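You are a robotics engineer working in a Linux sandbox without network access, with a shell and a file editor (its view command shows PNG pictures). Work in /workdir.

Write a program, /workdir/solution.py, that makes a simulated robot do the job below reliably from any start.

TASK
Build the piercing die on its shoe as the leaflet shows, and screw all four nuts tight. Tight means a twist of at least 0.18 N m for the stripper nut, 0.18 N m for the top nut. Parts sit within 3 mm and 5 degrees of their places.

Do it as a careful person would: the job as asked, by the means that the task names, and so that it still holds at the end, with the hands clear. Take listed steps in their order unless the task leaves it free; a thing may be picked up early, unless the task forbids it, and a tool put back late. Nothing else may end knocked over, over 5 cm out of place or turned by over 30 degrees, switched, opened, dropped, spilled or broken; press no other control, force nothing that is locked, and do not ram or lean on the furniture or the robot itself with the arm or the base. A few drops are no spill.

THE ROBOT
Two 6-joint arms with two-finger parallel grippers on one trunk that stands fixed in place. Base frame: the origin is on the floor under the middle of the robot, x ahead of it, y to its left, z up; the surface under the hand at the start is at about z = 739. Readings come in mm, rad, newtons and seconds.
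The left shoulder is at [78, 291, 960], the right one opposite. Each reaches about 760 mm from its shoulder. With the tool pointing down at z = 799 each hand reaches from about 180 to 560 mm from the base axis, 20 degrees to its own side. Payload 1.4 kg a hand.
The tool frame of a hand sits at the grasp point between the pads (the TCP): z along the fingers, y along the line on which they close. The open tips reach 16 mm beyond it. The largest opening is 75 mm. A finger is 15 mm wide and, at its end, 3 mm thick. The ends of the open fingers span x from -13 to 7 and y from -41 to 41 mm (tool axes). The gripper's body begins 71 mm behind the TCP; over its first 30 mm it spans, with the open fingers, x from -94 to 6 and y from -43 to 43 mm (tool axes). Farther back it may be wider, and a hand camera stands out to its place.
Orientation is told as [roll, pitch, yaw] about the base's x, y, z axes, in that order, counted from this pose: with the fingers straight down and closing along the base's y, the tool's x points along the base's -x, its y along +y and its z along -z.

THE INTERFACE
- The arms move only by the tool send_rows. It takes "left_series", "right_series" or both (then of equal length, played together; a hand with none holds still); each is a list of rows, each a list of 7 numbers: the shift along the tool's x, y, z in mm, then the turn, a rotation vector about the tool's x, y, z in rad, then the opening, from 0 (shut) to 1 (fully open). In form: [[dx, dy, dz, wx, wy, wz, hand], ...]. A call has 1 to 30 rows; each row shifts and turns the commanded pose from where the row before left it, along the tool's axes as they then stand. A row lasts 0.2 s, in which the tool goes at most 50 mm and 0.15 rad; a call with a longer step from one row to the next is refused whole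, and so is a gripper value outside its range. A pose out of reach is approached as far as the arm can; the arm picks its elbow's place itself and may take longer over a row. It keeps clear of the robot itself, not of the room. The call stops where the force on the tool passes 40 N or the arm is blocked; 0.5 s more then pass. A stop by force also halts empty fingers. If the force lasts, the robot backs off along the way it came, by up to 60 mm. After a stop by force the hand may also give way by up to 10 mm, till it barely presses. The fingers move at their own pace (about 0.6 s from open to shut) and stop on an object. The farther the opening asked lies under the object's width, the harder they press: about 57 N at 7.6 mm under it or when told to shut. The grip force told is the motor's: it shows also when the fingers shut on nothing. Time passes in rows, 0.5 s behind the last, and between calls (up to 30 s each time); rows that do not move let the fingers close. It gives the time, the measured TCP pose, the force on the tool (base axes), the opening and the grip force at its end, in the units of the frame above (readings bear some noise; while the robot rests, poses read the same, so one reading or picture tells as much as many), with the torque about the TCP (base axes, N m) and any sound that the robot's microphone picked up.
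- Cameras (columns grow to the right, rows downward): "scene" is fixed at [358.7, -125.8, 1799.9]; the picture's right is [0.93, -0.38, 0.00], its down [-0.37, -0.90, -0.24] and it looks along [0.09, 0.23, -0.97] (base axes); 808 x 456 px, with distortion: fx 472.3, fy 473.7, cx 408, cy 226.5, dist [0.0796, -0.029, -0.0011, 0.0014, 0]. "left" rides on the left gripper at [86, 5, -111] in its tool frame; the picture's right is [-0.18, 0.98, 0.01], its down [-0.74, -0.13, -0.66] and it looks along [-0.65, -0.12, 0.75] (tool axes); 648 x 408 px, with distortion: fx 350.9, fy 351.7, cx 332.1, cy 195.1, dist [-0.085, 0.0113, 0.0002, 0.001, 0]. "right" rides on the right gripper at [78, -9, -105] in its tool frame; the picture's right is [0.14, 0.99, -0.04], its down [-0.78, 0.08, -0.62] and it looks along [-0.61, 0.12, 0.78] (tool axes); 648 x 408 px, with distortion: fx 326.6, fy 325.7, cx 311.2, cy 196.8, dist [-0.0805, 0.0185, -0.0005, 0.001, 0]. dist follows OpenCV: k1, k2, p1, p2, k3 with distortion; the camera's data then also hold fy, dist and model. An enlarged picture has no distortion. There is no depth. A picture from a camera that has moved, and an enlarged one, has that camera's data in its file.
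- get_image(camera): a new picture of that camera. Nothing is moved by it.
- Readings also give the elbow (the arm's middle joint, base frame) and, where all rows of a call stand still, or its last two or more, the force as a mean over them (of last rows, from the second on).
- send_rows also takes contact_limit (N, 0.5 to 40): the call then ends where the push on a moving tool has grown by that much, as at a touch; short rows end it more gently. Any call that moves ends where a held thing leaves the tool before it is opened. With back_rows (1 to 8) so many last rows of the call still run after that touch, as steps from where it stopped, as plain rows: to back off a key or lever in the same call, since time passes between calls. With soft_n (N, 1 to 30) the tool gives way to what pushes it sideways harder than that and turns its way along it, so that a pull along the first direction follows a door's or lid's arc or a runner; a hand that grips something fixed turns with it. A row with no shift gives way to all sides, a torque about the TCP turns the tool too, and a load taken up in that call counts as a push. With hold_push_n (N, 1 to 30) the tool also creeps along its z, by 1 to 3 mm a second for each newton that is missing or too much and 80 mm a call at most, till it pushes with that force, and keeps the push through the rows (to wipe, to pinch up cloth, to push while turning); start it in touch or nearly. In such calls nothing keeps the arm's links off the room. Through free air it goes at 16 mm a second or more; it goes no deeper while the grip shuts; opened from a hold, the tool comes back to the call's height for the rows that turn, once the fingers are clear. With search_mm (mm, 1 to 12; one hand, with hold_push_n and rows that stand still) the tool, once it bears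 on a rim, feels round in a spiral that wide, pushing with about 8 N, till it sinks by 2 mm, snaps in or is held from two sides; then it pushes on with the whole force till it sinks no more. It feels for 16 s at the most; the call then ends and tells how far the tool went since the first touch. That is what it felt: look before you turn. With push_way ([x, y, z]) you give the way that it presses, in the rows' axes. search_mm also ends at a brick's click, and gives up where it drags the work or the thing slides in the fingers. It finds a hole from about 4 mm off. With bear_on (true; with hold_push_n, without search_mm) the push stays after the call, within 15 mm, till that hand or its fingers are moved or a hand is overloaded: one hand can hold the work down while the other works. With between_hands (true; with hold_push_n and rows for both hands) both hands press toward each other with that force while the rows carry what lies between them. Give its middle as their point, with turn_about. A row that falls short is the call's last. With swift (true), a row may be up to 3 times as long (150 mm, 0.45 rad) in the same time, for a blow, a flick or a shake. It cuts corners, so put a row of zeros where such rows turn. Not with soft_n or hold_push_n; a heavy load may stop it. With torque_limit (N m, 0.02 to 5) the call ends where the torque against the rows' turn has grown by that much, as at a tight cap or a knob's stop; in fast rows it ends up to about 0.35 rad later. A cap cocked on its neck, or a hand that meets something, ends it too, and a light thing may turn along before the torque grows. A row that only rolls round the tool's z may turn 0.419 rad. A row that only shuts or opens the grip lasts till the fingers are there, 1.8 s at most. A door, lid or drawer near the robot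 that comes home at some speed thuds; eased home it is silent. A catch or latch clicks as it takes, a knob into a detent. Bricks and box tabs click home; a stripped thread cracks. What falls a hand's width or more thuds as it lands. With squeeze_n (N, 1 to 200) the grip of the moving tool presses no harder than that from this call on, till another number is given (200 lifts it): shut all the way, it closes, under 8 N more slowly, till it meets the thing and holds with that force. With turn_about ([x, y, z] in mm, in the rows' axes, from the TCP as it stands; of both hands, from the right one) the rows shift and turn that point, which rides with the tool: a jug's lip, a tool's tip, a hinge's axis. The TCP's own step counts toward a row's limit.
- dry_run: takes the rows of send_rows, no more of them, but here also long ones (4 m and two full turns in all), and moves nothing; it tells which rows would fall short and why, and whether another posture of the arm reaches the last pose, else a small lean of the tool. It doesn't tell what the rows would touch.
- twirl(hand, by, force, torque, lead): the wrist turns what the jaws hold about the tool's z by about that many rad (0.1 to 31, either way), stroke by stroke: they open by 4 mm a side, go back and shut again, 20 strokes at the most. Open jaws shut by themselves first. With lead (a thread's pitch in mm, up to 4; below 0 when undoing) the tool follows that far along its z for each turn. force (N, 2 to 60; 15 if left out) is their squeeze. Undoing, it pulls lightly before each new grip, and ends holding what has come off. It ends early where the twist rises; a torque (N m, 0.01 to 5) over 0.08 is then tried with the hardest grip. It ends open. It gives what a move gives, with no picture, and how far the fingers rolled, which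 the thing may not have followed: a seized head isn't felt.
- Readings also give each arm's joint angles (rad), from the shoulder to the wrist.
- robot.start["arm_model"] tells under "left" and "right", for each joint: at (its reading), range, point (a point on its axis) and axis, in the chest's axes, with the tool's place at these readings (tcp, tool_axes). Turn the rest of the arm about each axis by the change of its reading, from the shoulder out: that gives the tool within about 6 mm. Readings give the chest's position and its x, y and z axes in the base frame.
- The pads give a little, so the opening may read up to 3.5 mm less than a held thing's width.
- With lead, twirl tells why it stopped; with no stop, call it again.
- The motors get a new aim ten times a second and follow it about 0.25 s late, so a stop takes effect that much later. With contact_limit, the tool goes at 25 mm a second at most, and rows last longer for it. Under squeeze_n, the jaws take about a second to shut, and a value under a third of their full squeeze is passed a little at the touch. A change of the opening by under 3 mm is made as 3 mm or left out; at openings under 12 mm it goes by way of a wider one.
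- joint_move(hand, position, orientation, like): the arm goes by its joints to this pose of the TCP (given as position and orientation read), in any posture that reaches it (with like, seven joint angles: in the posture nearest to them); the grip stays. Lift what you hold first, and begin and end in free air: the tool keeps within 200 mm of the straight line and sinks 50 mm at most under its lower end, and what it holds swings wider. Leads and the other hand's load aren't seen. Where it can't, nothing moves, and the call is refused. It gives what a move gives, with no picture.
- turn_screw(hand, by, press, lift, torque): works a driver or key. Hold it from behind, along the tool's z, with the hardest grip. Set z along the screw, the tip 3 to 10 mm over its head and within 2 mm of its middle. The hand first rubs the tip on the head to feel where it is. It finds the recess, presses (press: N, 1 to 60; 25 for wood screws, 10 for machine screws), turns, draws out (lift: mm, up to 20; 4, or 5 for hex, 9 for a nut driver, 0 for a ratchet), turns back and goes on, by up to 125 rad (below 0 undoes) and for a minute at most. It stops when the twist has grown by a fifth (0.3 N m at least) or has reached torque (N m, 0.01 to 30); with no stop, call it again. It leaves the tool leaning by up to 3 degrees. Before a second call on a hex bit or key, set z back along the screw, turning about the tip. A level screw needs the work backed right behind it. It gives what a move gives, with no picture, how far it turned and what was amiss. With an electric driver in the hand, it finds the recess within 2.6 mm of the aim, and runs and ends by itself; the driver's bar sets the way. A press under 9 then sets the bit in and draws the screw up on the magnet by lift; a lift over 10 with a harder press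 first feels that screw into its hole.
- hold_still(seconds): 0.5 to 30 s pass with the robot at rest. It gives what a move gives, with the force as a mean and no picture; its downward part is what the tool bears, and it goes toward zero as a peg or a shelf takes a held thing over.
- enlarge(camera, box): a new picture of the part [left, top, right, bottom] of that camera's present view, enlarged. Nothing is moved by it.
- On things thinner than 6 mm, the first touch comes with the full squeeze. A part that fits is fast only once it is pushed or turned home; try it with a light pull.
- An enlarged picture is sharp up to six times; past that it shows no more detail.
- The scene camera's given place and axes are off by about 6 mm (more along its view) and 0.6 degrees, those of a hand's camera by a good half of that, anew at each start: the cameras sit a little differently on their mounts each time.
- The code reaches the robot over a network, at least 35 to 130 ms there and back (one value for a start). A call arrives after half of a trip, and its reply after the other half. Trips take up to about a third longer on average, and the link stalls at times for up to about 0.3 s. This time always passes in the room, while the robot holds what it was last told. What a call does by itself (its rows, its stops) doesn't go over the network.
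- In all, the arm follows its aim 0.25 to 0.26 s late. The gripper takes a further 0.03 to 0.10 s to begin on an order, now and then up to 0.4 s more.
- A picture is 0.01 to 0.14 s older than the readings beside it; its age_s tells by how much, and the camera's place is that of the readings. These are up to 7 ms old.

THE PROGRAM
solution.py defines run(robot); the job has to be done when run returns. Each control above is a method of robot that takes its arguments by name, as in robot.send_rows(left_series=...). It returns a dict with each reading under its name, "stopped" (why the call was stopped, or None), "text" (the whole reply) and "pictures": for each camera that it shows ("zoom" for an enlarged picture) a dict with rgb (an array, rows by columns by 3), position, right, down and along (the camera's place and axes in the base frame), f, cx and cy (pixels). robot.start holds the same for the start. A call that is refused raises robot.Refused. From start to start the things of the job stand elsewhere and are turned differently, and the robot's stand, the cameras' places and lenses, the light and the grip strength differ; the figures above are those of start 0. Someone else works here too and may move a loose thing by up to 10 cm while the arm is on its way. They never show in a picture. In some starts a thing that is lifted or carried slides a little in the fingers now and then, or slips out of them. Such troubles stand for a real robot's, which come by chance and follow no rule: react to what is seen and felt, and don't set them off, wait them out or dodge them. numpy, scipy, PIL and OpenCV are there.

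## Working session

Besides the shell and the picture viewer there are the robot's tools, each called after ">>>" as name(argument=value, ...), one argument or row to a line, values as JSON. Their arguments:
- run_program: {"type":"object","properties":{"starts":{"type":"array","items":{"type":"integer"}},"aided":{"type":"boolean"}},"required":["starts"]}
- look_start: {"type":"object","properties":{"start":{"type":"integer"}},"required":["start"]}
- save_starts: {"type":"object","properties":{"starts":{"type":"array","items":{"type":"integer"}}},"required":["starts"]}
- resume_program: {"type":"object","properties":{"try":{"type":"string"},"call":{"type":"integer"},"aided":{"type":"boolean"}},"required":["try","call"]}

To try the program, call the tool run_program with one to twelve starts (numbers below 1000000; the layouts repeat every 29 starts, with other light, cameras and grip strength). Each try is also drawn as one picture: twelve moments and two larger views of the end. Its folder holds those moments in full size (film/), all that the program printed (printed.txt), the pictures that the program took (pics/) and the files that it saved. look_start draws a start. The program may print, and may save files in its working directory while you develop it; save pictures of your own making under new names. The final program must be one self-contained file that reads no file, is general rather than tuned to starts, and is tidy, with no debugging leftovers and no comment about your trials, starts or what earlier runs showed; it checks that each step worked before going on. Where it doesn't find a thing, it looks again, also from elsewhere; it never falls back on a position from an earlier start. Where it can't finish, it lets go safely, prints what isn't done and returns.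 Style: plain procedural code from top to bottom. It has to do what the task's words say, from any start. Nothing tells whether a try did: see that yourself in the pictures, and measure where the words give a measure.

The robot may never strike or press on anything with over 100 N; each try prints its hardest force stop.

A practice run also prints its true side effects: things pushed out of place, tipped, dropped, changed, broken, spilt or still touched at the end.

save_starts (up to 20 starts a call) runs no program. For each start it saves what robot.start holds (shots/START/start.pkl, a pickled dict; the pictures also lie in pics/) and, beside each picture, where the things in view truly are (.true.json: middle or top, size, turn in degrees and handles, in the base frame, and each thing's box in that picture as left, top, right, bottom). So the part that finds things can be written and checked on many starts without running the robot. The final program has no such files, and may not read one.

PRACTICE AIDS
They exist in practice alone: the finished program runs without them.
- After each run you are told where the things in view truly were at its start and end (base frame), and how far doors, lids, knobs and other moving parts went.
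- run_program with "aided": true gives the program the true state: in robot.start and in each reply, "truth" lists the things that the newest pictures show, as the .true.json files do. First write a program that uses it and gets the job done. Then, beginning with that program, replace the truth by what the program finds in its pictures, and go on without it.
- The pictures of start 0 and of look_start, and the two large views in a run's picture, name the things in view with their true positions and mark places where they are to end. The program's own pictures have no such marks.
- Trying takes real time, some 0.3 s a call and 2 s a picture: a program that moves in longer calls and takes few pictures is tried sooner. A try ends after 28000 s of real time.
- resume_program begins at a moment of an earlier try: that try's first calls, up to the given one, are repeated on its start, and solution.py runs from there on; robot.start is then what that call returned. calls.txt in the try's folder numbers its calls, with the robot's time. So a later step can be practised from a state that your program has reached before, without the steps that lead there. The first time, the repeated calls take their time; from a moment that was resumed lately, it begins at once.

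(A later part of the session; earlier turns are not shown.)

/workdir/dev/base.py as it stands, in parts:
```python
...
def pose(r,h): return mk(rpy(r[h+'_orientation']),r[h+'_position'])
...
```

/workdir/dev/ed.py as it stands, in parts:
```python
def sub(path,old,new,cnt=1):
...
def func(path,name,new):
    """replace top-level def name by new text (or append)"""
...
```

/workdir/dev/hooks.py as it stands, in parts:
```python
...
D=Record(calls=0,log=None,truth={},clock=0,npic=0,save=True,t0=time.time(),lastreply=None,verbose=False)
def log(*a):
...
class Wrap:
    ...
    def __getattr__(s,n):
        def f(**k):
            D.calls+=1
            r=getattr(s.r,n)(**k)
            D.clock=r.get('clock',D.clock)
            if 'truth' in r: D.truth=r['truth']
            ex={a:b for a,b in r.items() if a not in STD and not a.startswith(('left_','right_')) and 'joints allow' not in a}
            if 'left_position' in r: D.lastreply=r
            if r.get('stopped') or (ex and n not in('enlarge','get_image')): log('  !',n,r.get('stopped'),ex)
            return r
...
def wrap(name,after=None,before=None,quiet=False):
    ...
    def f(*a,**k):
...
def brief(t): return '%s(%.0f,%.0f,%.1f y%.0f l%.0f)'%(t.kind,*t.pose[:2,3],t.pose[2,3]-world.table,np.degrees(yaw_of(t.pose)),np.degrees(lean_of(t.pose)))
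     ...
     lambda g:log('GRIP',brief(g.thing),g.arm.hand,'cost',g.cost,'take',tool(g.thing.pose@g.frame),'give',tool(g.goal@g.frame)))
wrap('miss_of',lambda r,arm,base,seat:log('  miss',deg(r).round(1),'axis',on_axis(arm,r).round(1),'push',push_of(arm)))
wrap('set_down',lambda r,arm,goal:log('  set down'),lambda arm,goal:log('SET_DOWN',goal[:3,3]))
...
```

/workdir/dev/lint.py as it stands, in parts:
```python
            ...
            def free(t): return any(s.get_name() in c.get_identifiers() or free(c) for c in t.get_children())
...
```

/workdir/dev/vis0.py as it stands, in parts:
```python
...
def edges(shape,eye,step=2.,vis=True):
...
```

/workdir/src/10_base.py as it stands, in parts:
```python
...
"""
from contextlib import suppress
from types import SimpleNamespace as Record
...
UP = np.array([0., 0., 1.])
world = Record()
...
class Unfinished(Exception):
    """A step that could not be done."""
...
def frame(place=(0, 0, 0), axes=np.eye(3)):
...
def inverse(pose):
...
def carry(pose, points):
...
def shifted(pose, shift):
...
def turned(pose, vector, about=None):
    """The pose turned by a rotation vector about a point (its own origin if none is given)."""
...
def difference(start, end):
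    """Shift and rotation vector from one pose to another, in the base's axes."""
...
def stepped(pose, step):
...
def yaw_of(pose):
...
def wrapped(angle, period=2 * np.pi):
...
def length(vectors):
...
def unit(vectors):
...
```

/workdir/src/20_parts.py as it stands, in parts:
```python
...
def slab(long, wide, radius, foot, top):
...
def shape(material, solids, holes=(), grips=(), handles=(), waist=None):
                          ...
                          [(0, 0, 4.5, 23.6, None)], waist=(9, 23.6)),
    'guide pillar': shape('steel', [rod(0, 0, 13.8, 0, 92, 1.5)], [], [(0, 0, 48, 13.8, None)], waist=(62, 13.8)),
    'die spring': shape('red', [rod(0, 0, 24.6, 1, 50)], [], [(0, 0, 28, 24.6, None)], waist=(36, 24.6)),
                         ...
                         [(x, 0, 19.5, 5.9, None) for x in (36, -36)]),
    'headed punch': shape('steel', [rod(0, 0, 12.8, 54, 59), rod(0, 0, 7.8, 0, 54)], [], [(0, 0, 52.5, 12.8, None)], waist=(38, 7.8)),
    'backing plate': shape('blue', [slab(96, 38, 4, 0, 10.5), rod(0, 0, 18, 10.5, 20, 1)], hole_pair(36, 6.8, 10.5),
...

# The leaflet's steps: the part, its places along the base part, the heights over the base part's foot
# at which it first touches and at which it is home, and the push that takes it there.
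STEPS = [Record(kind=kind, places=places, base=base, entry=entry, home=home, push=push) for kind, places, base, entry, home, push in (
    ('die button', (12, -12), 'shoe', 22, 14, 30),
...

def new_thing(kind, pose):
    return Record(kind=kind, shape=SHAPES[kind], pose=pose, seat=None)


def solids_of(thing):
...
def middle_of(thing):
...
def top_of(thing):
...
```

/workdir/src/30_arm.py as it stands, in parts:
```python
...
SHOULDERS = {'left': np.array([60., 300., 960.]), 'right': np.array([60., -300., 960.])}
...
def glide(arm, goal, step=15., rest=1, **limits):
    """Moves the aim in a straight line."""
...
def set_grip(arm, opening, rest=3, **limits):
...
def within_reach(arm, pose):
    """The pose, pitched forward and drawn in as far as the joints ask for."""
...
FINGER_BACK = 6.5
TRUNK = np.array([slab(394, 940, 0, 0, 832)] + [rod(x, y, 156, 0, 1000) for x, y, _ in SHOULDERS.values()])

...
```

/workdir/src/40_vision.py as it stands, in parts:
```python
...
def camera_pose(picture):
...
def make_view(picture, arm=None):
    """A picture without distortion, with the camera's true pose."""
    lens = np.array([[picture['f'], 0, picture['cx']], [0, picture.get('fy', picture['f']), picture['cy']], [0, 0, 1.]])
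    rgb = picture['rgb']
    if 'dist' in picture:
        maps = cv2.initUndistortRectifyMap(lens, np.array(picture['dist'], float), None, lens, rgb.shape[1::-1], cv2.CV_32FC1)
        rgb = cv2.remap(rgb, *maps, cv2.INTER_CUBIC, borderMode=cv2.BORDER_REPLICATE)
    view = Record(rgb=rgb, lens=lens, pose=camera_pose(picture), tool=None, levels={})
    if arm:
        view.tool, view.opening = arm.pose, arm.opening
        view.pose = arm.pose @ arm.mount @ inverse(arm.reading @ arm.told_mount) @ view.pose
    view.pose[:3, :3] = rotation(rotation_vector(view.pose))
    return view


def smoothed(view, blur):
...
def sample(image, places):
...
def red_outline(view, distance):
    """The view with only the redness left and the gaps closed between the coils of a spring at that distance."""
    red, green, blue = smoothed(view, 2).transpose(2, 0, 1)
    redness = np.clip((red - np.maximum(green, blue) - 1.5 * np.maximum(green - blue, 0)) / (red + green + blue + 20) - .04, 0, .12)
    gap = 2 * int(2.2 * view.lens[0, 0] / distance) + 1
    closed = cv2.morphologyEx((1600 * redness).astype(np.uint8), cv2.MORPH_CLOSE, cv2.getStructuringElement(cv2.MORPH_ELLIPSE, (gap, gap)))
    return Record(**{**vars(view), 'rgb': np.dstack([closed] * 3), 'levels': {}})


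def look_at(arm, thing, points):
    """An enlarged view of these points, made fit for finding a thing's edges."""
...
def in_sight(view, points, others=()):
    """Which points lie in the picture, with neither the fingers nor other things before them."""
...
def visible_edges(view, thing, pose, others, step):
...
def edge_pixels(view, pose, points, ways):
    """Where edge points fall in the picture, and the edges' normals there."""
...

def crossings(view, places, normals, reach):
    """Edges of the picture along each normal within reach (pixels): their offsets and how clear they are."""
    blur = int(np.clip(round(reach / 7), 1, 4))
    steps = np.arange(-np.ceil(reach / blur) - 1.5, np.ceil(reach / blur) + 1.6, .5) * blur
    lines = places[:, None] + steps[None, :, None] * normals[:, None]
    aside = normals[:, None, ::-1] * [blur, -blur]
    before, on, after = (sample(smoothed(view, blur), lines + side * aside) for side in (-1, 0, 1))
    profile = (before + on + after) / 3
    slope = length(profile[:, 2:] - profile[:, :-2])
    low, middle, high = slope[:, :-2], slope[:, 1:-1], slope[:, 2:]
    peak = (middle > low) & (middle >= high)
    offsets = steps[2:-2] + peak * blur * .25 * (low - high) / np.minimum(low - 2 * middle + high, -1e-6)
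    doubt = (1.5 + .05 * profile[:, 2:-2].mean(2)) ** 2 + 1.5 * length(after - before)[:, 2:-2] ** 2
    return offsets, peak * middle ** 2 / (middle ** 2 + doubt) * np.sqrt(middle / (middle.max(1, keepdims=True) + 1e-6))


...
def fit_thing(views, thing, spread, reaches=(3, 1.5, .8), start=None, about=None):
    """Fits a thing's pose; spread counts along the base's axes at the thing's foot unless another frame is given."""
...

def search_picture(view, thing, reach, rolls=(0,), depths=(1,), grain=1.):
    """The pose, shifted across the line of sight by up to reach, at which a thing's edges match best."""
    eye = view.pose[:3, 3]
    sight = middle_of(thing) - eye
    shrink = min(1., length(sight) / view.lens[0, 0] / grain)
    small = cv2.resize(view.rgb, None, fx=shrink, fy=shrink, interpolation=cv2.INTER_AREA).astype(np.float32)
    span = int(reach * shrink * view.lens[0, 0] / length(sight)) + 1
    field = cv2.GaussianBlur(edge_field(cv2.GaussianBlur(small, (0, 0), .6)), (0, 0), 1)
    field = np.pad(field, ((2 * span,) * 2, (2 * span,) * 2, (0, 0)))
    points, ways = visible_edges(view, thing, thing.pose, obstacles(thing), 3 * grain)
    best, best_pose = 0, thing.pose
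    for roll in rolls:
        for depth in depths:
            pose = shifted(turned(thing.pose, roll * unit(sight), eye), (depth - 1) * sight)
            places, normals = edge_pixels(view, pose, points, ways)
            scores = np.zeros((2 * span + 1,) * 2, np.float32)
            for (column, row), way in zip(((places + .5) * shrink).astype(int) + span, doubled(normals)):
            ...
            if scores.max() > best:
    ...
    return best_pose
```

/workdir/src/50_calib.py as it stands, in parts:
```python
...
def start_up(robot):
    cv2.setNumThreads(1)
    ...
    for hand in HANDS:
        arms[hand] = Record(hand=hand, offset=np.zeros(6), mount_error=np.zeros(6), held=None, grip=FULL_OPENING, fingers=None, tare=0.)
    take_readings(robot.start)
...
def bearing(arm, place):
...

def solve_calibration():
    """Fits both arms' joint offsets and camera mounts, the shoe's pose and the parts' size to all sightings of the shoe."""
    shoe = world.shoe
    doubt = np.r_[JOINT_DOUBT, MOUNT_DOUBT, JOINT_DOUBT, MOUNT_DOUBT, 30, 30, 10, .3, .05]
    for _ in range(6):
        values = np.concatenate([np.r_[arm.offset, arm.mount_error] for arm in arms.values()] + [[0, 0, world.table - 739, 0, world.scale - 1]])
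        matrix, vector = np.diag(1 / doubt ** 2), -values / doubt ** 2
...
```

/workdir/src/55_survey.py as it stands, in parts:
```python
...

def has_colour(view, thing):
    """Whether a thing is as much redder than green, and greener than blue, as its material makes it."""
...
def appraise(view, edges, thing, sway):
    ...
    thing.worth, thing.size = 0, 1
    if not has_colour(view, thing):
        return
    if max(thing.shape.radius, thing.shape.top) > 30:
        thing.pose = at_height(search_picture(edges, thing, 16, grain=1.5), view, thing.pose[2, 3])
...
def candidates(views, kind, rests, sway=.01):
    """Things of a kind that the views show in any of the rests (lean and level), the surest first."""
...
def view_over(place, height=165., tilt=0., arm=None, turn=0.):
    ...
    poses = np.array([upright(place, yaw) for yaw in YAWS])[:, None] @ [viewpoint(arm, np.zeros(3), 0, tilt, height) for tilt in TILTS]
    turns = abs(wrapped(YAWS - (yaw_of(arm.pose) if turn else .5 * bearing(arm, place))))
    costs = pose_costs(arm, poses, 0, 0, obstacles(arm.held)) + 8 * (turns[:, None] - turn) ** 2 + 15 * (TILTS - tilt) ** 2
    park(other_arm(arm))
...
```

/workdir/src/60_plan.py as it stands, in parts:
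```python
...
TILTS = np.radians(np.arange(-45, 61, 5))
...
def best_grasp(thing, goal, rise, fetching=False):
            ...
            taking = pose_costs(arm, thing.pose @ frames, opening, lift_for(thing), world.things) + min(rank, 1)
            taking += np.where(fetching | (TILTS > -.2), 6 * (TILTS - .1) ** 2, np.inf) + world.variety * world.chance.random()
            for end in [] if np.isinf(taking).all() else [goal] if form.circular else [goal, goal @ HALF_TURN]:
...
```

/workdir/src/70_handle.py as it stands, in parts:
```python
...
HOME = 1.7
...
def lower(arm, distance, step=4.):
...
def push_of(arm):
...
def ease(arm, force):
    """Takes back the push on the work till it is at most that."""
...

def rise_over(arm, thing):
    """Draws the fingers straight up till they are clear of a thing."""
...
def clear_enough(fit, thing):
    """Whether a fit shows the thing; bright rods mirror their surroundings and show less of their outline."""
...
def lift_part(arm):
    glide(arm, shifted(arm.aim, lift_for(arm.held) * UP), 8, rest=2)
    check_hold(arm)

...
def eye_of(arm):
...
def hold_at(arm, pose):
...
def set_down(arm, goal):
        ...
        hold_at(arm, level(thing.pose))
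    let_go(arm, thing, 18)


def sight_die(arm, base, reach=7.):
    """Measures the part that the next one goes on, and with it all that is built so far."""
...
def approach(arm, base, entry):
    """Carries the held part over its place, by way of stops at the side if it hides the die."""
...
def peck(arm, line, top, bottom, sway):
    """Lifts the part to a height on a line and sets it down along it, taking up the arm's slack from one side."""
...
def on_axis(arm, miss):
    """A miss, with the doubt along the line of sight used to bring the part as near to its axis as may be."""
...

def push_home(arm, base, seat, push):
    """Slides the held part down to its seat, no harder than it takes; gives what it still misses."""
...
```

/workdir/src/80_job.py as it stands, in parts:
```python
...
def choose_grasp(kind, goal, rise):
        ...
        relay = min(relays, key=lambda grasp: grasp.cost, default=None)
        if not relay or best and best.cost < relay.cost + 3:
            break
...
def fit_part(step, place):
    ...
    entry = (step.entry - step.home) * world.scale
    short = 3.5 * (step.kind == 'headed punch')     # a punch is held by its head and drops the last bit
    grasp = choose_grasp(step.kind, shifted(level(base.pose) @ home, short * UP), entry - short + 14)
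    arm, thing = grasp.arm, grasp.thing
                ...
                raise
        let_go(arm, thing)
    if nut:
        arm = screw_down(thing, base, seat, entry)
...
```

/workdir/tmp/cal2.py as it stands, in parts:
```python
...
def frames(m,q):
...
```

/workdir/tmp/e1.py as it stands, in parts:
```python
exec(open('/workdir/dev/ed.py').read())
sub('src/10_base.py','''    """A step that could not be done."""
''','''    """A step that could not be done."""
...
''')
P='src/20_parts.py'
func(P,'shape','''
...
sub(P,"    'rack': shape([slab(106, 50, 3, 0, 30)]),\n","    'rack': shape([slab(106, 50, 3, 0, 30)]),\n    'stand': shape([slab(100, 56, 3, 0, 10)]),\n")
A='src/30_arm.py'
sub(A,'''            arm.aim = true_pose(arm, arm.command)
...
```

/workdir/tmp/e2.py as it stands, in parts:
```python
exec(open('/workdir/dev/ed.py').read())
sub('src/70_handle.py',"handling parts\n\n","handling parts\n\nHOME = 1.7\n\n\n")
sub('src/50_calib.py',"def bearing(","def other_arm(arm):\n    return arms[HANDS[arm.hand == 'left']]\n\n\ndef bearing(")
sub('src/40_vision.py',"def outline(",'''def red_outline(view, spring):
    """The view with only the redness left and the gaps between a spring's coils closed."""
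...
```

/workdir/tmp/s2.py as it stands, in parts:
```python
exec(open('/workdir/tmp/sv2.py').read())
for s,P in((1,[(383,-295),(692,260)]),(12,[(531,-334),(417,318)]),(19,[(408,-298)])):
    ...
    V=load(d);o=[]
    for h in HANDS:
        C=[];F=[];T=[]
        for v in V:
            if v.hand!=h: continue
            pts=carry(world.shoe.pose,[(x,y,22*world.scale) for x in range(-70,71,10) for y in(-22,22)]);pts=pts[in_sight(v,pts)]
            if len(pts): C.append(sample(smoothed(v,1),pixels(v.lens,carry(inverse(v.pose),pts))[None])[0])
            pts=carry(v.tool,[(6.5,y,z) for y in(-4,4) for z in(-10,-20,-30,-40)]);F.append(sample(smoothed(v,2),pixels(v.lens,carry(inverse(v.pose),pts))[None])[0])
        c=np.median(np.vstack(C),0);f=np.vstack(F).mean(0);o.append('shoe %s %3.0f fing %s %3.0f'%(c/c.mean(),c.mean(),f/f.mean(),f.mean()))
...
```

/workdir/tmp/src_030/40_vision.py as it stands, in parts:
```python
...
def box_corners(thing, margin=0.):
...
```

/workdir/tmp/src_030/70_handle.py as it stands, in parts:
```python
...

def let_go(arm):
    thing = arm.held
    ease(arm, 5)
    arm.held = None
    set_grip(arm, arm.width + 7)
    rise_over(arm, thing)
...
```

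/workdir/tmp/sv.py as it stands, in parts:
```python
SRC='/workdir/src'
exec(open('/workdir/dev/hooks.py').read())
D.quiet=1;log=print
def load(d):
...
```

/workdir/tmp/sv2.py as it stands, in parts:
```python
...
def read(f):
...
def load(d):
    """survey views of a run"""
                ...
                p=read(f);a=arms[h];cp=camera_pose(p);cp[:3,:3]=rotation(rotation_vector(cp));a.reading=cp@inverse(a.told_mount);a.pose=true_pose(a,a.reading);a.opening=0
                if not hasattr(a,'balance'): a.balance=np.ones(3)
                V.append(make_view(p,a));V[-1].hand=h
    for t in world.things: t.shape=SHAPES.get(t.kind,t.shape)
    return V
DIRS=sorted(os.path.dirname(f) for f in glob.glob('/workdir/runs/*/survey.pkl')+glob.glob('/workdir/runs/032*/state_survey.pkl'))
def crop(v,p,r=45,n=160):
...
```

```bash
cd /workdir && python3 - <<'E'
exec(open('dev/ed.py').read())
V='src/40_vision.py'
sub(V,"pose=camera_pose(picture), tool=None, levels={})","pose=camera_pose(picture), tool=None, grey=np.ones(3), levels={})")
sub(V,"view.tool, view.opening = arm.pose, arm.opening\n","view.tool, view.opening, view.grey = arm.pose, arm.opening, np.median(arm.greys, 0)\n")
sub(V,"red, green, blue = smoothed(view, 2).transpose(2, 0, 1)","red, green, blue = (smoothed(view, 2) / view.grey).transpose(2, 0, 1)")
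sub(V,"np.dstack([closed] * 3)","np.dstack([cv2.dilate(closed, None)] * 3)")
sub(V,'''def crossings(''','''def colours_of(view, thing):
    """The colours just inside a thing's edges, without glints."""
    places, normals = edge_pixels(view, thing.pose, *visible_edges(view, thing, thing.pose, [], 2))
    if len(places) < 20:
        return None
    per_mm = view.lens[0, 0] / length(thing.pose[:3, 3] - view.pose[:3, 3])
    colours = sample(smoothed(view, 1), (places - 2.5 * per_mm * normals)[None])[0]
    return colours[colours.max(1) <= max(235, np.percentile(colours.max(1), 20))]


def crossings(''')
func('src/55_survey.py','has_colour','''
def tint_of(view, thing):
    """How much redder than green, and greener than blue, a thing is."""
    colours = colours_of(view, thing)
    if colours is None:
        return np.ones(2)
    red, green, blue = (colours / view.grey).T
    return np.median(np.array([red - green, green - blue]) / (red + green + blue + 20), 1)
''')
sub('src/55_survey.py','''    if not has_colour(view, thing):
        return
''','''    (low, high), tint = TINTS[thing.shape.material], tint_of(view, thing)
    if np.any((tint < low) | (tint > high)):
        return
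''')
C='src/50_calib.py'
sub(C,"fingers=None, tare=0.)","fingers=None, tare=0.,\n                            greys=[np.ones(3)])")
sub(C,'''        solve_calibration()
    return found


def calibrate''','''        solve_calibration()
        grey = np.median(colours_of(view, new_thing('shoe', found.pose)), 0) + 1
        arm.greys.append(grey / grey.mean())


def calibrate''')
E
python3 - <<'E'
s=open('/workdir/tmp/sv2.py').read()
s=s.replace("if not hasattr(a,'balance'): a.balance=np.ones(3)","if not hasattr(a,'greys'): a.greys=[np.ones(3)]")
s=s.replace("    return V\n","""    for h in HANDS:
        if len(getattr(arms[h],'greys',[]))>1: continue
        G=[colours_of(v,world.shoe) for v in V if v.hand==h];G=[np.median(g,0) for g in G if g is not None and len(g)>100];g=np.median([g/g.mean() for g in G],0)
        for v in V:
            if v.hand==h: v.grey=g
    return V
""")
open('/workdir/tmp/sv2.py','w').write(s)
E
cat > tmp/s3.py <<'E'
exec(open('/workdir/tmp/sv2.py').read())
R={}
for d in DIRS:
    V=load(d)
    for t in world.things[1:]:
        if t.kind in('stand','guide pillar','headed punch'): continue
        for v in V:
            if length(v.pose[:3,3]-t.pose[:3,3])<420 and in_sight(v,box_corners(t)).all():
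                e=red_outline(v,330) if t.kind=='die spring' else v
                u=new_thing('stripper nut' if t.kind=='stranger' else t.kind,t.pose);keep=world.things;world.things=[world.shoe]
                u.pose=search_picture(e,u,16,grain=1.);f=fit_thing([e],u,[10,10,10,.01,.01,.06],(3,2,1));world.things=keep
                if f.share>.5: u.pose=f.pose;R.setdefault(t.kind,[]).append(np.r_[tint_of(v,u),f.pose[2,3]-t.pose[2,3]])
np.set_printoptions(precision=3)
for k,r in R.items(): print(k,len(r),*np.percentile(r,[1,10,50,90,99],axis=0).T)
E
python3 tmp/s3.py
```

```text
stripper plate 33 [0.104 0.111 0.132 0.161 0.168] [0.073 0.075 0.095 0.162 0.166] [-11.963  -7.953  -3.709   2.386   4.625]
punch plate 32 [-0.001  0.     0.003  0.013  0.02 ] [-0.017 -0.007  0.001  0.011  0.012] [-4.861 -3.727 -0.779  1.183  1.46 ]
die button 91 [0.029 0.046 0.091 0.114 0.126] [0.137 0.166 0.19  0.271 0.286] [-14.201  -9.036  -5.767  -3.76   -1.622]
strip guide 88 [-0.016 -0.008  0.002  0.012  0.025] [-0.028 -0.018 -0.008  0.006  0.014] [-13.231 -10.827  -6.005  -2.098  -0.859]
die spring 40 [0.164 0.183 0.238 0.285 0.291] [-0.012  0.003  0.026  0.051  0.057] [-26.688 -20.602  -2.946   7.778  11.963]
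stripper nut 71 [0.029 0.048 0.07  0.094 0.103] [0.132 0.139 0.158 0.184 0.22 ] [-14.585 -11.92   -7.785  -4.131   1.405]
top nut 50 [-0.011 -0.008 -0.001  0.009  0.015] [-0.023 -0.018 -0.008  0.001  0.006] [-15.373 -11.937  -4.102   1.198   2.894]
rack 65 [0.025 0.046 0.059 0.078 0.089] [0.041 0.048 0.059 0.086 0.102] [-13.48   -7.915  -3.831  -1.725  -0.365]
backing plate 36 [-0.072 -0.067 -0.047 -0.034 -0.016] [-0.106 -0.097 -0.071 -0.053 -0.047] [-7.294 -5.752 -2.565 -0.348  1.327]
stranger 3 [0.066 0.066 0.066 0.069 0.069] [0.142 0.142 0.142 0.143 0.143] [8.98  9.12  9.744 9.873 9.903]
```

```bash
cd /workdir && cp -r src tmp/src_032 && python3 - <<'E'
exec(open('dev/ed.py').read())
import re
P='src/20_parts.py';H='src/70_handle.py';J='src/80_job.py';L='src/60_plan.py'
s=open(P).read()
i=s.index('TINTS = ');j=s.index('\n\n# The leaflet')
s=s[:i]+'''TINTS = {'steel': ((-.04, -.05), (.045, .04)), 'polished': ((-.09, -.05), (.1, .1)), 'brass': ((-.01, .11), (.17, .4)),
         'copper': ((.08, .05), (.25, .2)), 'red': ((.11, -.05), (.6, .1)), 'blue': ((-.15, -.2), (0, -.03)),
         'wood': ((.015, .025), (.12, .125))}'''+s[j:]
i=s.index("# The leaflet's steps");j=s.index('\n\n\ndef new_thing')
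s=s[:i]+'''# The leaflet's steps: the part, its places along the base part, the heights over the base part's foot at which it
# first touches and at which it is home, how far short of home the fingers have to let go, and the push that takes it there.
Step = namedtuple('Step', 'kind places base entry home short push')
STEPS = [Step('die button', (12, -12), 'shoe', 22, 14, 2.5, 28),
         Step('strip guide', (36, -36), 'shoe', 48.3, 22, 0, 10),
         Step('stripper plate', (0,), 'shoe', 48.3, 33, 0, 10),
         Step('stripper nut', (36, -36), 'shoe', 48.3, 41, 0, 6),
         Step('guide pillar', (66, -66), 'shoe', 22, 4, 0, 28),
         Step('die spring', (66, -66), 'shoe', 96, 22, 0, 8),
         Step('punch plate', (0,), 'shoe', 96, 72, 0, 10),
         Step('headed punch', (12, -12), 'punch plate', 16, -38, 3.5, 8),
         Step('backing plate', (0,), 'punch plate', 34, 16, 0, 10),
         Step('top nut', (36, -36), 'punch plate', 34, 26.5, 0, 6)]'''+s[j:]
s=s.replace("'guide pillar': shape('steel'","'guide pillar': shape('polished'").replace("'headed punch': shape('steel'","'headed punch': shape('polished'")
open(P,'w').write(s)
sub('src/10_base.py','from contextlib','from collections import namedtuple\nfrom contextlib')

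func(H,'rise_over','''
def rise_clear(arm):
    """Draws the fingers straight up till they are over all that stands near them."""
    tip = carry(arm.aim, TIP)
    tops = [top_of(thing) for thing in world.things if length((middle_of(thing) - tip)[:2]) < thing.shape.radius + 40]
    glide(arm, within_reach(arm, shifted(arm.aim, (max(tops + [tip[2]]) + 20 - tip[2]) * UP)))
''')
s=open(H).read();s=re.sub(r'rise_over\(arm, \w+\)','rise_clear(arm)',s);open(H,'w').write(s)
func(H,'let_go','''
def let_go(arm, gap=7.):
    arm.held = None
    ease(arm, 5)
    set_grip(arm, arm.width + gap)
''')
sub(H,"    let_go(arm, thing, 18)\n","    let_go(arm, 18)\n    rise_clear(arm)\n")
func(H,'measure','''
def measure(arm, thing, spread, reach):
    """Looks for a thing near its expected pose and fits its edges."""
    view = look_at(arm, thing, box_corners(thing, reach + 2))
    starts = [search_picture(view, thing, reach, depths=[depth]) for depth in ((1, .97, 1.03) if reach > 10 else (1,))]
    return max((fit_thing([view], thing, spread, start=start) for start in starts), key=lambda fit: fit.share)
''')
sub('src/40_vision.py','''def search_picture(view, thing, reach, rolls=(0,), depths=(1,), grain=1.):
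    """The pose, shifted across the line of sight by up to reach, at which a thing's edges match best."""
''','''def search_picture(view, thing, reach, rolls=(0,), depths=(1,), grain=None):
    """The pose, shifted across the line of sight by up to reach, at which a thing's edges match best."""
    grain = grain or (.5 if thing.shape.radius < 30 else .8)
''')
func(H,'check_hold','''
def check_hold(arm, free=True):
    """Looks at the held part and takes note where it has slid or swung in the fingers; more widely if it hangs free."""
    thing, expected, pads = arm.held, arm.held.pose, arm.pose @ frame([0, 0, 12])
    view = look_at(arm, thing, box_corners(thing, 8))
    found = fit_thing([view], thing, [.7, .7, .7, .01, .015, .01], start=search_picture(view, thing, 4 if free else 1.5), about=pads)
    for swung in (0, -.12, .12, -.25, .25) if free and found.share < .55 else ():
        thing.pose = turned(expected, swung * pads[:3, 1], pads[:3, 3])
        other = fit_thing([view], thing, [2, .7, 2, .02, .06, .02], start=search_picture(view, thing, 9), about=pads)
        if other.share > found.share + .06 and other.count > .7 * found.count:
            found = other
    thing.pose = expected
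    ends = carry(inverse(expected), box_corners(thing))
    before, after = (carry(pose, ends) - eye_of(arm) for pose in (expected, found.pose))
    if clear_enough(found, thing) and length(np.cross(after, unit(before))).max() > .5:
        sight = unit(pads[:3, 3] - eye_of(arm))
        slid = carry(found.pose @ inverse(expected), pads[:3, 3]) - pads[:3, 3]
        hold_at(arm, shifted(found.pose, -(.8 if free else 1) * (slid @ sight) * sight))
''')
func(H,'miss_of','''
def miss_of(arm, base, seat, free=False):
    """The move that would take the held part to its seat, by sight."""
    if not (sight_die(arm, base) or sight_die(arm, base, 18)):
        raise Unfinished('the %s is out of sight' % base.kind)
    check_hold(arm, free)
    return difference(arm.held.pose, base.pose @ seat)
''')
func(H,'push_home','''
def bear_down(arm, force, floor):
    """Lowers the hand till it pushes with a force; down to the floor, a height of the tool, the way should be free."""
    for _ in range(14):
        if push_of(arm) > force or arm.pose[2, 3] < floor - 12:
            break
        way = max(arm.pose[2, 3] - floor + 2, (force + 2 - push_of(arm)) / 1.8)
        lower(arm, np.clip(way, 2, 3 + (32 - push_of(arm)) / 4))


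def push_home(arm, base, seat, push):
    """Slides the held part down to its seat, no harder than it takes; gives what it still misses."""
    for force in sorted({min(push, limit) for limit in (10, 18, 28)}):
        if push_of(arm) < force - 3 or force == push:
            bear_down(arm, force, (base.pose @ seat @ inverse(arm.hold))[2, 3])
            ease(arm, 22)
            miss = miss_of(arm, base, seat)
            if -on_axis(arm, miss)[2] < HOME:
                break
    return miss


def press_on_top(arm, thing, force):
    """Presses a part that was just let go home with the finger tips."""
    lower(arm, carry(arm.aim, TIP)[2] - top_of(thing) - 12, 8)
    set_grip(arm, arm.width / 2)
    arm.tare = arm.force[2]
    bear_down(arm, force, arm.pose[2, 3] - 12)
    ease(arm, 12)
''')
func(H,'insert','''
def work_in(arm, base, seat, entry, push):
    """Sets the held part on its place again and again, corrected by sight, and slides it down wherever it sinks in.

    A nut is only set on the middle of its stud. Tells whether it worked.
    """
    thing, nut = arm.held, arm.held.kind.endswith('nut')
    line = stepped(base.pose @ seat @ inverse(arm.hold), difference(arm.pose, arm.aim))
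    miss = difference(thing.pose, base.pose @ seat)
    if -miss[2] > entry + 4:
        peck(arm, line, entry + 16, entry + 7, 3)
        arm.tare = arm.force[2]
        miss = miss_of(arm, base, seat, True)
        line = shifted(line, (miss[2] + entry + 7) * UP)
    ledge = -miss[2] if -miss[2] < entry - 6 else entry
    depth, stalls = min(push, 10) / 2, 0
    for attempt in range(20):
        inside = ledge < entry
        gain = max(.4, 1 / (1 + attempt / 2), 1 - 2.5 / (length(miss[:2]) + .1))
        turn = gain * miss[3:] * [.5, .5, 0 if thing.shape.circular else 1]
        shift = gain * miss[:3] * [1, 1, 0] / max(1, inside * length(miss[:2]) / 2)
        line = shifted(turned(line, turn, carry(line, arm.hold[:3, 3])), shift)
        wobble = inside * .012 * (attempt % 3) * np.array([np.cos(2.4 * attempt), np.sin(2.4 * attempt), 0])
        pivot = carry(line, arm.hold[:3, 3]) + (entry - ledge) * UP
        peck(arm, turned(line, wobble, pivot), ledge + (5 if inside else 8), ledge - depth, 0 if inside else 3)
        depth += np.clip((min(push, 10) - push_of(arm)) / 3, -2, 2)
        if push_of(arm) < min(push, 10) - 3.5:
            lower(arm, 3)
        miss = miss_of(arm, base, seat)
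        aside, height = length(on_axis(arm, miss)[:2]), -on_axis(arm, miss)[2]
        if aside > 6:
            break
        if nut and length(miss[:2]) < 1.2 and push_of(arm) > 3 and abs(miss[2] + entry) < 2.5:
            return True
        if not nut and aside < 2 and (inside or max(height, -miss[2]) < entry - 1.7):
            miss = push_home(arm, base, seat, push)
            height = -on_axis(arm, miss)[2]
            if height < HOME + min(.25 * stalls, 1.5):
                return True
            ledge, stalls = height if height < entry - 6 else entry, stalls + 1
        sight = thing.pose[:3, 3] - eye_of(arm)
        slide = miss[:3] - on_axis(arm, miss) if ledge < entry else (push_of(arm) > 2.5) * (miss[2] + entry - .3) * sight / sight[2]
        slide /= max(1, length(slide) / 4)
        hold_at(arm, shifted(thing.pose, .5 * slide))
        miss[:3] -= .75 * slide
    return False


def insert(arm, base, seat, entry, push):
    """Takes the held part over its place and works it in, afresh from above if that goes wrong."""
    for attempt in range(3):
        if attempt or length(difference(arm.held.pose, base.pose @ seat)[:2]) > 4:
            lift_part(arm)
            approach(arm, base, seat @ frame(entry * UP))
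        with suppress(Unfinished):
            if work_in(arm, base, seat, entry, push):
                return
    raise Unfinished('the %s does not go onto its place' % arm.held.kind)
''')
sub(J,"    short = 3.5 * (step.kind == 'headed punch')     # a punch is held by its head and drops the last bit\n","")
s=open(J).read();s=re.sub(r'(?<![\w.])short\b','step.short',s);open(J,'w').write(s)
sub(J,"        let_go(arm, thing)\n","""        let_go(arm)
        if step.short:
            press_on_top(arm, thing, step.push)
        rise_clear(arm)
""")
sub(L,"6 * (TILTS - .1) ** 2, np.inf)","6 * (TILTS - .1) ** 2 + (not fetching) * (TILTS / .45) ** 6, np.inf)")
s=open('dev/hooks.py').read()
s=s.replace("wrap('miss_of',lambda r,arm,base,seat:","wrap('press_on_top',lambda r,*a:log('  pressed',D.n))\nwrap('bear_down',lambda r,arm,force,floor:log('   bear',D.n,force,push_of(arm),'over floor',arm.pose[2,3]-floor))\nwrap('work_in',lambda r,*a:log('  WORK',r,D.n))\nwrap('miss_of',lambda r,arm,base,seat,*a:")
s=s.replace("            D.calls+=1\n","            D.calls+=1\n            if time.time()-D.t0>getattr(D,'limit',1e9): raise RuntimeError('dev time limit')\n")
open('dev/hooks.py','w').write(s)
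E
python3 dev/lint.py | grep -E "undefined|unused gl"; sed -n '/^def fit_part/,/^def empty/p' src/80_job.py; sed -i 's/^D.quiet=1;log=print/D.quiet=1;log=lambda *a:0/' tmp/sv.py; cat tmp/reach.py | head -20
```

```text
unused globals {'run', '_'}
def fit_part(step, place):
    """Takes a part to its place on the die, screws it tight if it is a nut, and checks that it is home."""
    base = fitted(step.base)[0]
    home = frame(np.array([place, 0, step.home]) * world.scale)
    entry = (step.entry - step.home) * world.scale
    grasp = choose_grasp(step.kind, shifted(level(base.pose) @ home, step.short * UP), entry - step.short + 14)
    arm, thing = grasp.arm, grasp.thing
    seat = shifted(inverse(level(base.pose)) @ grasp.goal, -step.short * UP)
    nut, miss = step.kind.endswith('nut'), difference(thing.pose, base.pose @ seat)
    if not (nut and length(miss[:2]) < 4 and -miss[2] < entry - 2):
        grip_part(grasp)
        try:
            (start_nut if nut else insert)(arm, base, shifted(seat, step.short * UP), entry - step.short, step.push)
        except Missing:
            if length(difference(thing.pose, base.pose @ seat)[:2]) > 10:
                raise
        let_go(arm)
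        if step.short:
            press_on_top(arm, thing, step.push)
        rise_clear(arm)
    if nut:
        arm = screw_down(thing, base, seat, entry)
    inspect(arm, thing, base, seat, entry)
    thing.seat = base.seat @ seat


def empty_hands():
SRC='/workdir/src'
exec(open('/workdir/dev/hooks.py').read())
import json
def load(s):
    st=pickle.load(open('/workdir/shots/%d/start.pkl'%s,'rb'));start_up(Record(start=st))
    T=[]
    for f in glob.glob('/workdir/shots/%d/**/*.true.json'%s,recursive=True):
        j=json.load(open(f));j=j['things'] if isinstance(j,dict) else j
        for t in j:
            if not any(u['name']==t['name'] and u['centre']==t['centre'] for u in T): T.append(t)
    T.sort(key=lambda t:t['name']!='die shoe')
    L=[new_thing(t['name'].replace('die shoe','shoe'),truth_pose(t)) for t in T if t['name'].replace('die shoe','shoe') in SHAPES]
    for k in('guide pillar','headed punch'):
        P=[t.pose[:3,3] for t in L if t.kind==k]
        if len(P)==2: a,b=P;L.append(new_thing('rack',upright(np.r_[(a+b)[:2]/2,L[0].pose[2,3]],np.arctan2(*(a-b)[1::-1]))))
    world.things=L;world.shoe=L[0];world.table=L[0].pose[2,3];world.scale=max(T[0]['size'])/172;L[0].seat=frame()
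    return st,T
if __name__=='__main__':
  for s in range(20):
    load(s);k=world.scale;out=[];t0=time.time()
```

```bash
cd /workdir && ls runs | grep 031; tail -19 runs/031*/log.txt | cut -c1-230
```

```text
031_start12
chest axes: [[1.0, 0.0, 0.0], [0.0, 1.0, 0.0], [0.0, 0.0, 1.0]]
[42 52] 0 0 -150 760 right hand would fall short: row 13, 14, 15, 16, 17, 18, 19, 20, 21, 22, 23 (row 13: the arm would meet the robot's body; short by 4.0 mm and 0.0 rad; no clear posture re
[42 52] 0 0 -150 790 right hand would fall short: row 14, 15, 16, 17, 18, 19, 20, 21, 22, 23 (row 14: the arm would meet the robot's body; short by 12.0 mm and 0.0 rad; no clear posture reach
[42 52] 0 0 -150 820 right hand would fall short: row 14, 15, 16, 17, 18, 19, 20, 21, 22, 23 (row 14: the arm would meet the robot's body; short by 11.0 mm and 0.0 rad; no clear posture reach
[42 52] 0 0 -150 850 right hand would fall short: row 22, 23 (row 22: the arm would meet the robot's body; short by 11.0 mm and 0.0 rad; no clear posture reaches the last pose from here)
[42 52] 0 0 -150 900 every row is in reach
[42 52] 0 0.5 -150 760 right hand would fall short: row 1, 2, 3, 4, 5, 6, 7, 8, 9, 10, 11, 12, 13, 14, 15, 16, 17, 18, 19, 20, 21, 22, 23 (row 1: the arm would meet the robot's body; short by 1
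[42 52] 0 0 0 900 every row is in reach
[42 52] 0 0 0 790 right hand would fall short: row 14, 15, 16, 17, 18, 19, 20, 21, 22, 23 (row 14: the arm would meet the robot's body; short by 11.0 mm and 0.0 rad; no clear posture reach
[42 52] 1.57 0 -150 760 right hand would fall short: row 8, 9, 10, 11, 12, 13, 14, 15, 16, 17, 18, 19, 20, 21, 22, 23 (row 8: the arm would meet the robot's body; short by 5.0 mm and 0.0 rad; no
[42 52] 1.57 0 -150 820 right hand would fall short: row 10, 11, 12, 13, 14, 15, 16, 17, 18, 19, 20, 21, 22, 23 (row 10: the arm would meet the robot's body; short by 5.0 mm and 0.0 rad; no clea
[42 52] 1.57 0 -300 760 right hand would fall short: row 8, 9, 10, 11, 12, 13, 14, 15, 16, 17, 18, 19, 20, 21, 22, 23 (row 8: the arm would meet the robot's body; short by 6.0 mm and 0.0 rad; no
[42 52] -1.57 0 -300 760 right hand would fall short: row 8, 9, 10, 11, 12, 13, 14, 15, 16, 17, 18, 19, 20, 21, 22, 23 (row 8: the arm would meet the robot's body; short by 7.0 mm and 0.0 rad; no
[42 52] 0 0 -300 760 right hand would fall short: row 10, 11, 12, 13, 14, 15, 16, 17, 18, 19, 20, 21, 22, 23 (row 10: the arm would meet the robot's body; short by 11.0 mm and 0.0 rad; no cle
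[42 52] 0 0 -300 860 right hand would fall short: row 11, 12, 13, 14, 15, 16, 17, 18, 19, 20, 21, 22, 23 (row 11: the arm would meet the robot's body; short by 12.0 mm and 0.0 rad; no clear p
[42 52] 0 0 -300 940 right hand would fall short: row 19, 20, 21, 22, 23 (row 19: joint 4 at its end (1 is at the shoulder); short by 8.0 mm and 0.0 rad; no clear posture reaches the last pos
[42 52] 0 0 -450 780 right hand would fall short: row 13, 14, 15, 16, 17, 18, 19, 20, 21, 22, 23 (row 13: the arm would meet the robot's body; short by 4.0 mm and 0.0 rad; no clear posture re
[42 52] 0 0 -520 780 every row is in reach
[42 52] end cpu 1.43 wall 40.12
```

View /workdir/runs/032_start19/film.png

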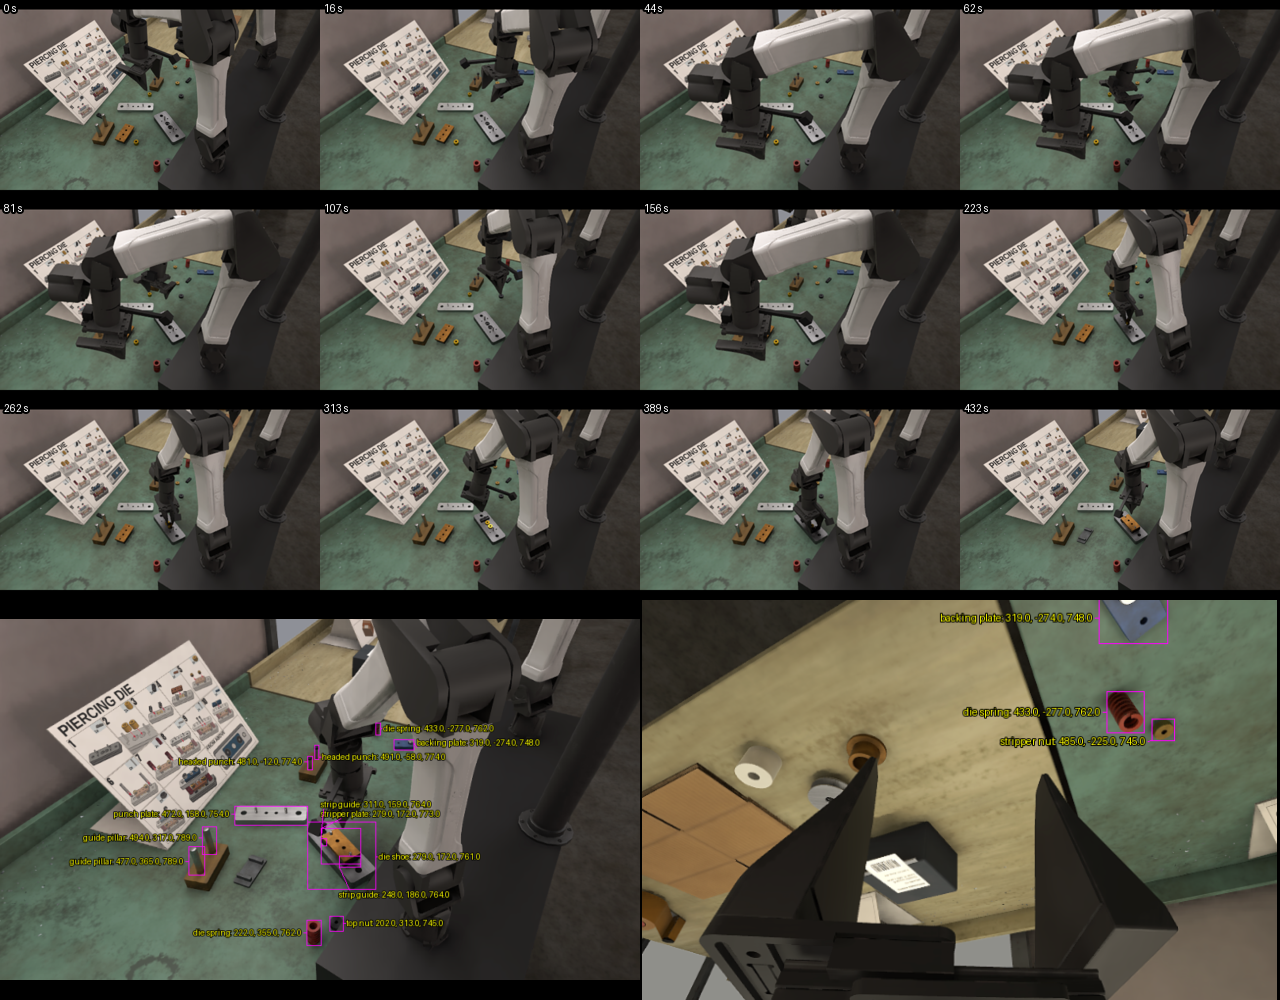

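```bash
cd /workdir && python3 - <<'E'
exec(open('dev/ed.py').read())
H='src/70_handle.py';J='src/80_job.py';S='src/55_survey.py'
sub(H,"if push_of(arm) > force or arm.pose[2, 3] < floor - 12:","if push_of(arm) > force or arm.force[2] > 32 or arm.pose[2, 3] < floor - 12:")
sub(H,"3 + (32 - push_of(arm)) / 4","3 + (32 - max(push_of(arm), arm.force[2])) / 4")
sub(J,'''        try:
            (start_nut if nut else insert)(arm, base, shifted(seat, step.short * UP), entry - step.short, step.push)
        except Missing:
            if length(difference(thing.pose, base.pose @ seat)[:2]) > 10:
                raise
        let_go(arm)
        if step.short:
            press_on_top(arm, thing, step.push)
''','''        try:
            (start_nut if nut else insert)(arm, base, shifted(seat, step.short * UP), entry - step.short, step.push)
            let_go(arm)
            if step.short:
                press_on_top(arm, thing, step.push)
        except Missing:
            if length(difference(thing.pose, base.pose @ seat)[:2]) > 10:
                raise
            let_go(arm)
''')
sub('src/30_arm.py','slab(394, 940','slab(380, 940')
sub(S,'''    turns = abs(wrapped(YAWS - (yaw_of(arm.pose) if turn else .5 * bearing(arm, place))))
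''','''    ahead = .5 * bearing(arm, place) if place[0] > 330 else -1.3 * np.sign(SHOULDERS[arm.hand][1])
    turns = abs(wrapped(YAWS - (yaw_of(arm.pose) if turn else ahead)))
''')
E
python3 tmp/reach4.py
```

```text
0 dbu=r30:8@-20 spl=l35:10>Rr15:4 gpi=l35:9>Rl40:5 ppl=l35:10>Rl35:5 hpu=r40:19>Rr40:6 hpu=r40:20>Rr45:7 2s
1 sgu=r35:17>Rr40:6 dsp=l35:12>Rl40:4 ppl=l45:37>Rl40:6 2s
2 gpi=l35:9>Rl35:3 gpi=l35:11>Rl40:3 ppl=NONE>Rr45:7 3s
3 dbu=r35:12@0>Rr40:5 dsp=l35:13>Rl40:5 ppl=r40:25>Rr35:6 tnu=r30:9>Rr5:2 3s
4 dsp=l35:10>Rl40:3 3s
5 spl=NONE>Rr15:3 ppl=NONE>Rl30:5 hpu=r35:12>Rr35:4 hpu=r35:14>Rr35:4 3s
6  3s
7  3s
8 ppl=NONE>Rl30:4 2s
9 dbu=l45:38@-10>Rl45:9 ppl=r40:21>Rl30:4 3s
10 spl=r30:9 gpi=l40:20>Rl35:2 dsp=l45:35>Rl45:4 ppl=r35:11>Rr25:4 tnu=l30:10>Rl5:2 3s
11 sgu=l5:8 3s
12 gpi=l30:8 gpi=l40:17>Rl45:4 ppl=NONE>Rr45:7 tnu=l35:14>Rl40:6 3s
13  3s
14 sgu=l30:12>Rl15:2 gpi=l35:11>Rl40:3 ppl=NONE>Rr45:7 2s
15 ppl=NONE>Rl35:5 hpu=r30:8 hpu=r35:12>Rr40:4 3s
16 ppl=NONE>Rl35:5 3s
17 sgu=l30:11>Rl5:12 sgu=r25:11>Rr10:11 spl=r40:19>Rr5:21 gpi=l35:11>Rl40:6 gpi=l35:16>Rl40:5 ppl=NONE>Rr40:40 hpu=r35:11>Rr25:12 hpu=r30:8 bpl=l30:11>Rl20:10 tnu=l30:9>Rl5:9 7s
18 ppl=l35:12>Rr30:5 3s
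19 sgu=l25:10>Rr5:2 tnu=NONE>Rl-30:6 3s
```

```bash
cd /workdir && python3 - <<'E'
exec(open('dev/ed.py').read())
L='src/60_plan.py'
sub(L,'''            taking += np.where(fetching | (TILTS > -.2), 6 * (TILTS - .1) ** 2 + (not fetching) * (TILTS / .45) ** 6, np.inf) + world.variety * world.chance.random()
''','''            taking += 6 * (TILTS - .1) ** 2 + world.variety * world.chance.random()
            if not fetching:
                steepness = unit((frames[0] @ arm.mount)[:, :3, 3])[:, 2]       # a flat view does not show the fit well
                taking += np.where(TILTS > -.2, np.exp((.55 - steepness) / .075), np.inf)
''')
sub('src/80_job.py',"best.cost < relay.cost + 3:","best.cost < relay.cost + (10 if kind in RACKS else 3):")
E
python3 tmp/reach4.py; python3 - <<'E'
exec(open('/workdir/tmp/reach.py').read().split("if __name")[0])
for s in range(20): load(s);print(s,brief(world.shoe),round(min(length((world.shoe.pose[:3,3]-x)[:2]) for x in SHOULDERS.values())),end='; ')
E
```

```text
0 spl=l35:13>Rr15:4 ppl=l35:11>Rl35:5 2s
1 sgu=r35:19>Rr40:6 ppl=l45:79>Rl40:6 2s
2 ppl=NONE>Rr45:7 2s
3 dbu=r35:9@0 ppl=r40:25>Rr35:6 tnu=r30:9 2s
4  3s
5 spl=NONE>Rr15:3 ppl=NONE>Rl30:5 2s
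6  2s
7  3s
8 ppl=NONE>Rl30:5 2s
9 dbu=l45:49@-10>Rl45:9 ppl=r40:19>Rl30:4 3s
10 spl=r30:11>Rl15:3 dsp=l45:13>Rl45:4 ppl=r35:13>Rr25:4 tnu=l30:10>Rl5:2 3s
11 sgu=l5:8 3s
12 ppl=NONE>Rr45:7 tnu=l35:12>Rl40:6 2s
13  3s
14 sgu=l30:12>Rl15:2 ppl=NONE>Rr45:8 2s
15 ppl=NONE>Rl35:5 3s
16 ppl=NONE>Rl35:5 2s
17 sgu=l30:12>Rl5:12 sgu=r25:11>Rr10:11 spl=r40:24>Rr5:26 ppl=NONE>Rr40:63 bpl=l35:8 tnu=l30:9>Rl5:9 6s
18 ppl=l35:12>Rr30:5 3s
19 sgu=l25:11>Rr5:2 tnu=NONE>Rl-30:6 3s
0 shoe(528,78,0.0 y-95 l0) 518; 1 shoe(478,29,0.0 y-98 l0) 498; 2 shoe(484,-43,0.0 y-85 l0) 496; 3 shoe(490,39,0.0 y86 l0) 503; 4 shoe(427,42,0.0 y96 l0) 449; 5 shoe(493,116,0.0 y-74 l0) 470; 6 shoe(447,16,0.0 y-90 l0) 480; 7 shoe(418,79,0.0 y173 l0) 421; 8 shoe(471,46,0.0 y-95 l0) 483; 9 shoe(403,14,0.0 y3 l0) 447; 10 shoe(493,-117,0.0 y-93 l0) 470; 11 shoe(354,18,0.0 y-69 l0) 407; 12 shoe(416,-55,0.0 y-80 l0) 432; 13 shoe(451,-37,0.0 y-64 l0) 471; 14 shoe(501,-41,0.0 y-101 l0) 511; 15 shoe(456,64,0.0 y-69 l0) 461; 16 shoe(480,69,0.0 y-87 l0) 479; 17 shoe(566,-8,0.0 y86 l0) 584; 18 shoe(453,-14,0.0 y-90 l0) 486; 19 shoe(283,177,0.0 y-28 l0) 255; 
```

```bash
cd /workdir && cat > tmp/s4.py <<'E'
exec(open('/workdir/tmp/sv2.py').read())
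import resource
for d in DIRS[int(sys.argv[1])::2]:
    V=load(d);world.things=[world.shoe];t0=time.process_time();o=[]
    for st in STEPS:
        k=RACKS.get(st.kind,st.kind);perch={'stripper plate':16}.get(st.kind,0)
        C=candidates(V[:16],k,[(0,world.table+perch)])
        o.append(st.kind[:1]+st.kind.split()[1][:3]+' '+' '.join('%d'%t.worth for t in C[:len(st.places)+1-('rack' in k)]))
    print(d[-7:],' | '.join(o),round(time.process_time()-t0),resource.getrusage(0).ru_maxrss//1000,flush=True)
E
(python3 tmp/s4.py 0 & python3 tmp/s4.py 1; wait); free -m
```

```text
_start1 dbut 57 53 | sgui 84 28 | spla 60 | snut 47 29 | gpil 108 6 | dspr 60 43 | ppla 230 | hpun 101 6 | bpla 111 | tnut 75 38 17 214
_start0 dbut 79 44 | sgui 63 48 | spla 141 8 | snut 50 44 | gpil 50 | dspr 39 39 | ppla 162 | hpun 53 | bpla 33 | tnut 45 37 18 202
_start2 dbut 48 45 | sgui 71 43 | spla 103 3 | snut 33 17 | gpil 14 | dspr 12 | ppla 166 | hpun 15 | bpla 21 | tnut 17 15 16 218
start17 dbut 70 53 | sgui 110 65 0 | spla 74 4 | snut 83 23 | gpil 35 2 | dspr 59 30 | ppla 169 5 | hpun 46 6 | bpla 85 | tnut 58 58 17 251
_start5 dbut 67 43 | sgui 73 24 | spla 118 7 | snut 41 34 | gpil 107 | dspr 84 46 | ppla 216 | hpun 70 | bpla 94 | tnut 25 14 17 232
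_start3 dbut 84 21 | sgui 47 9 | spla 97 | snut 53 34 | gpil 72 | dspr 86 31 9 | ppla 208 | hpun 61 | bpla 125 | tnut 45 42 0 17 254
_start9 dbut 44 26 | sgui 68 57 | spla 83 | snut 57 39 10 | gpil 55 | dspr 46 27 | ppla 243 | hpun 20 1 | bpla 122 | tnut 56 43 0 15 247
_start8 dbut 57 48 | sgui 68 39 | spla 123 1 | snut 65 15 | gpil 47 | dspr 25 1 | ppla 137 7 | hpun 98 2 | bpla 99 | tnut 86 18 19 254
start12 dbut 134 78 | sgui 86 48 | spla 121 5 | snut 59 22 13 | gpil 313 | dspr 88 81 | ppla 178 5 | hpun 80 1 | bpla 144 3 | tnut 63 28 7 22 352
_start1 dbut 118 82 | sgui 70 39 | spla 115 | snut 60 27 | gpil 203 | dspr 129 25 | ppla 187 | hpun 221 | bpla 175 | tnut 113 16 23 376
_start3 dbut 92 64 | sgui 38 8 | spla 111 | snut 79 45 | gpil 167 2 | dspr 44 33 | ppla 212 | hpun 273 | bpla 161 | tnut 41 29 3 22 352
start19 dbut 97 58 | sgui 100 44 12 | spla 106 4 | snut 61 36 3 | gpil 98 2 | dspr 63 27 | ppla 366 | hpun 128 20 | bpla 23 | tnut 43 23 376
               total        used        free      shared  buff/cache   available
Mem:            3984         323        3462          13         434        3661
Swap:              0           0           0
```

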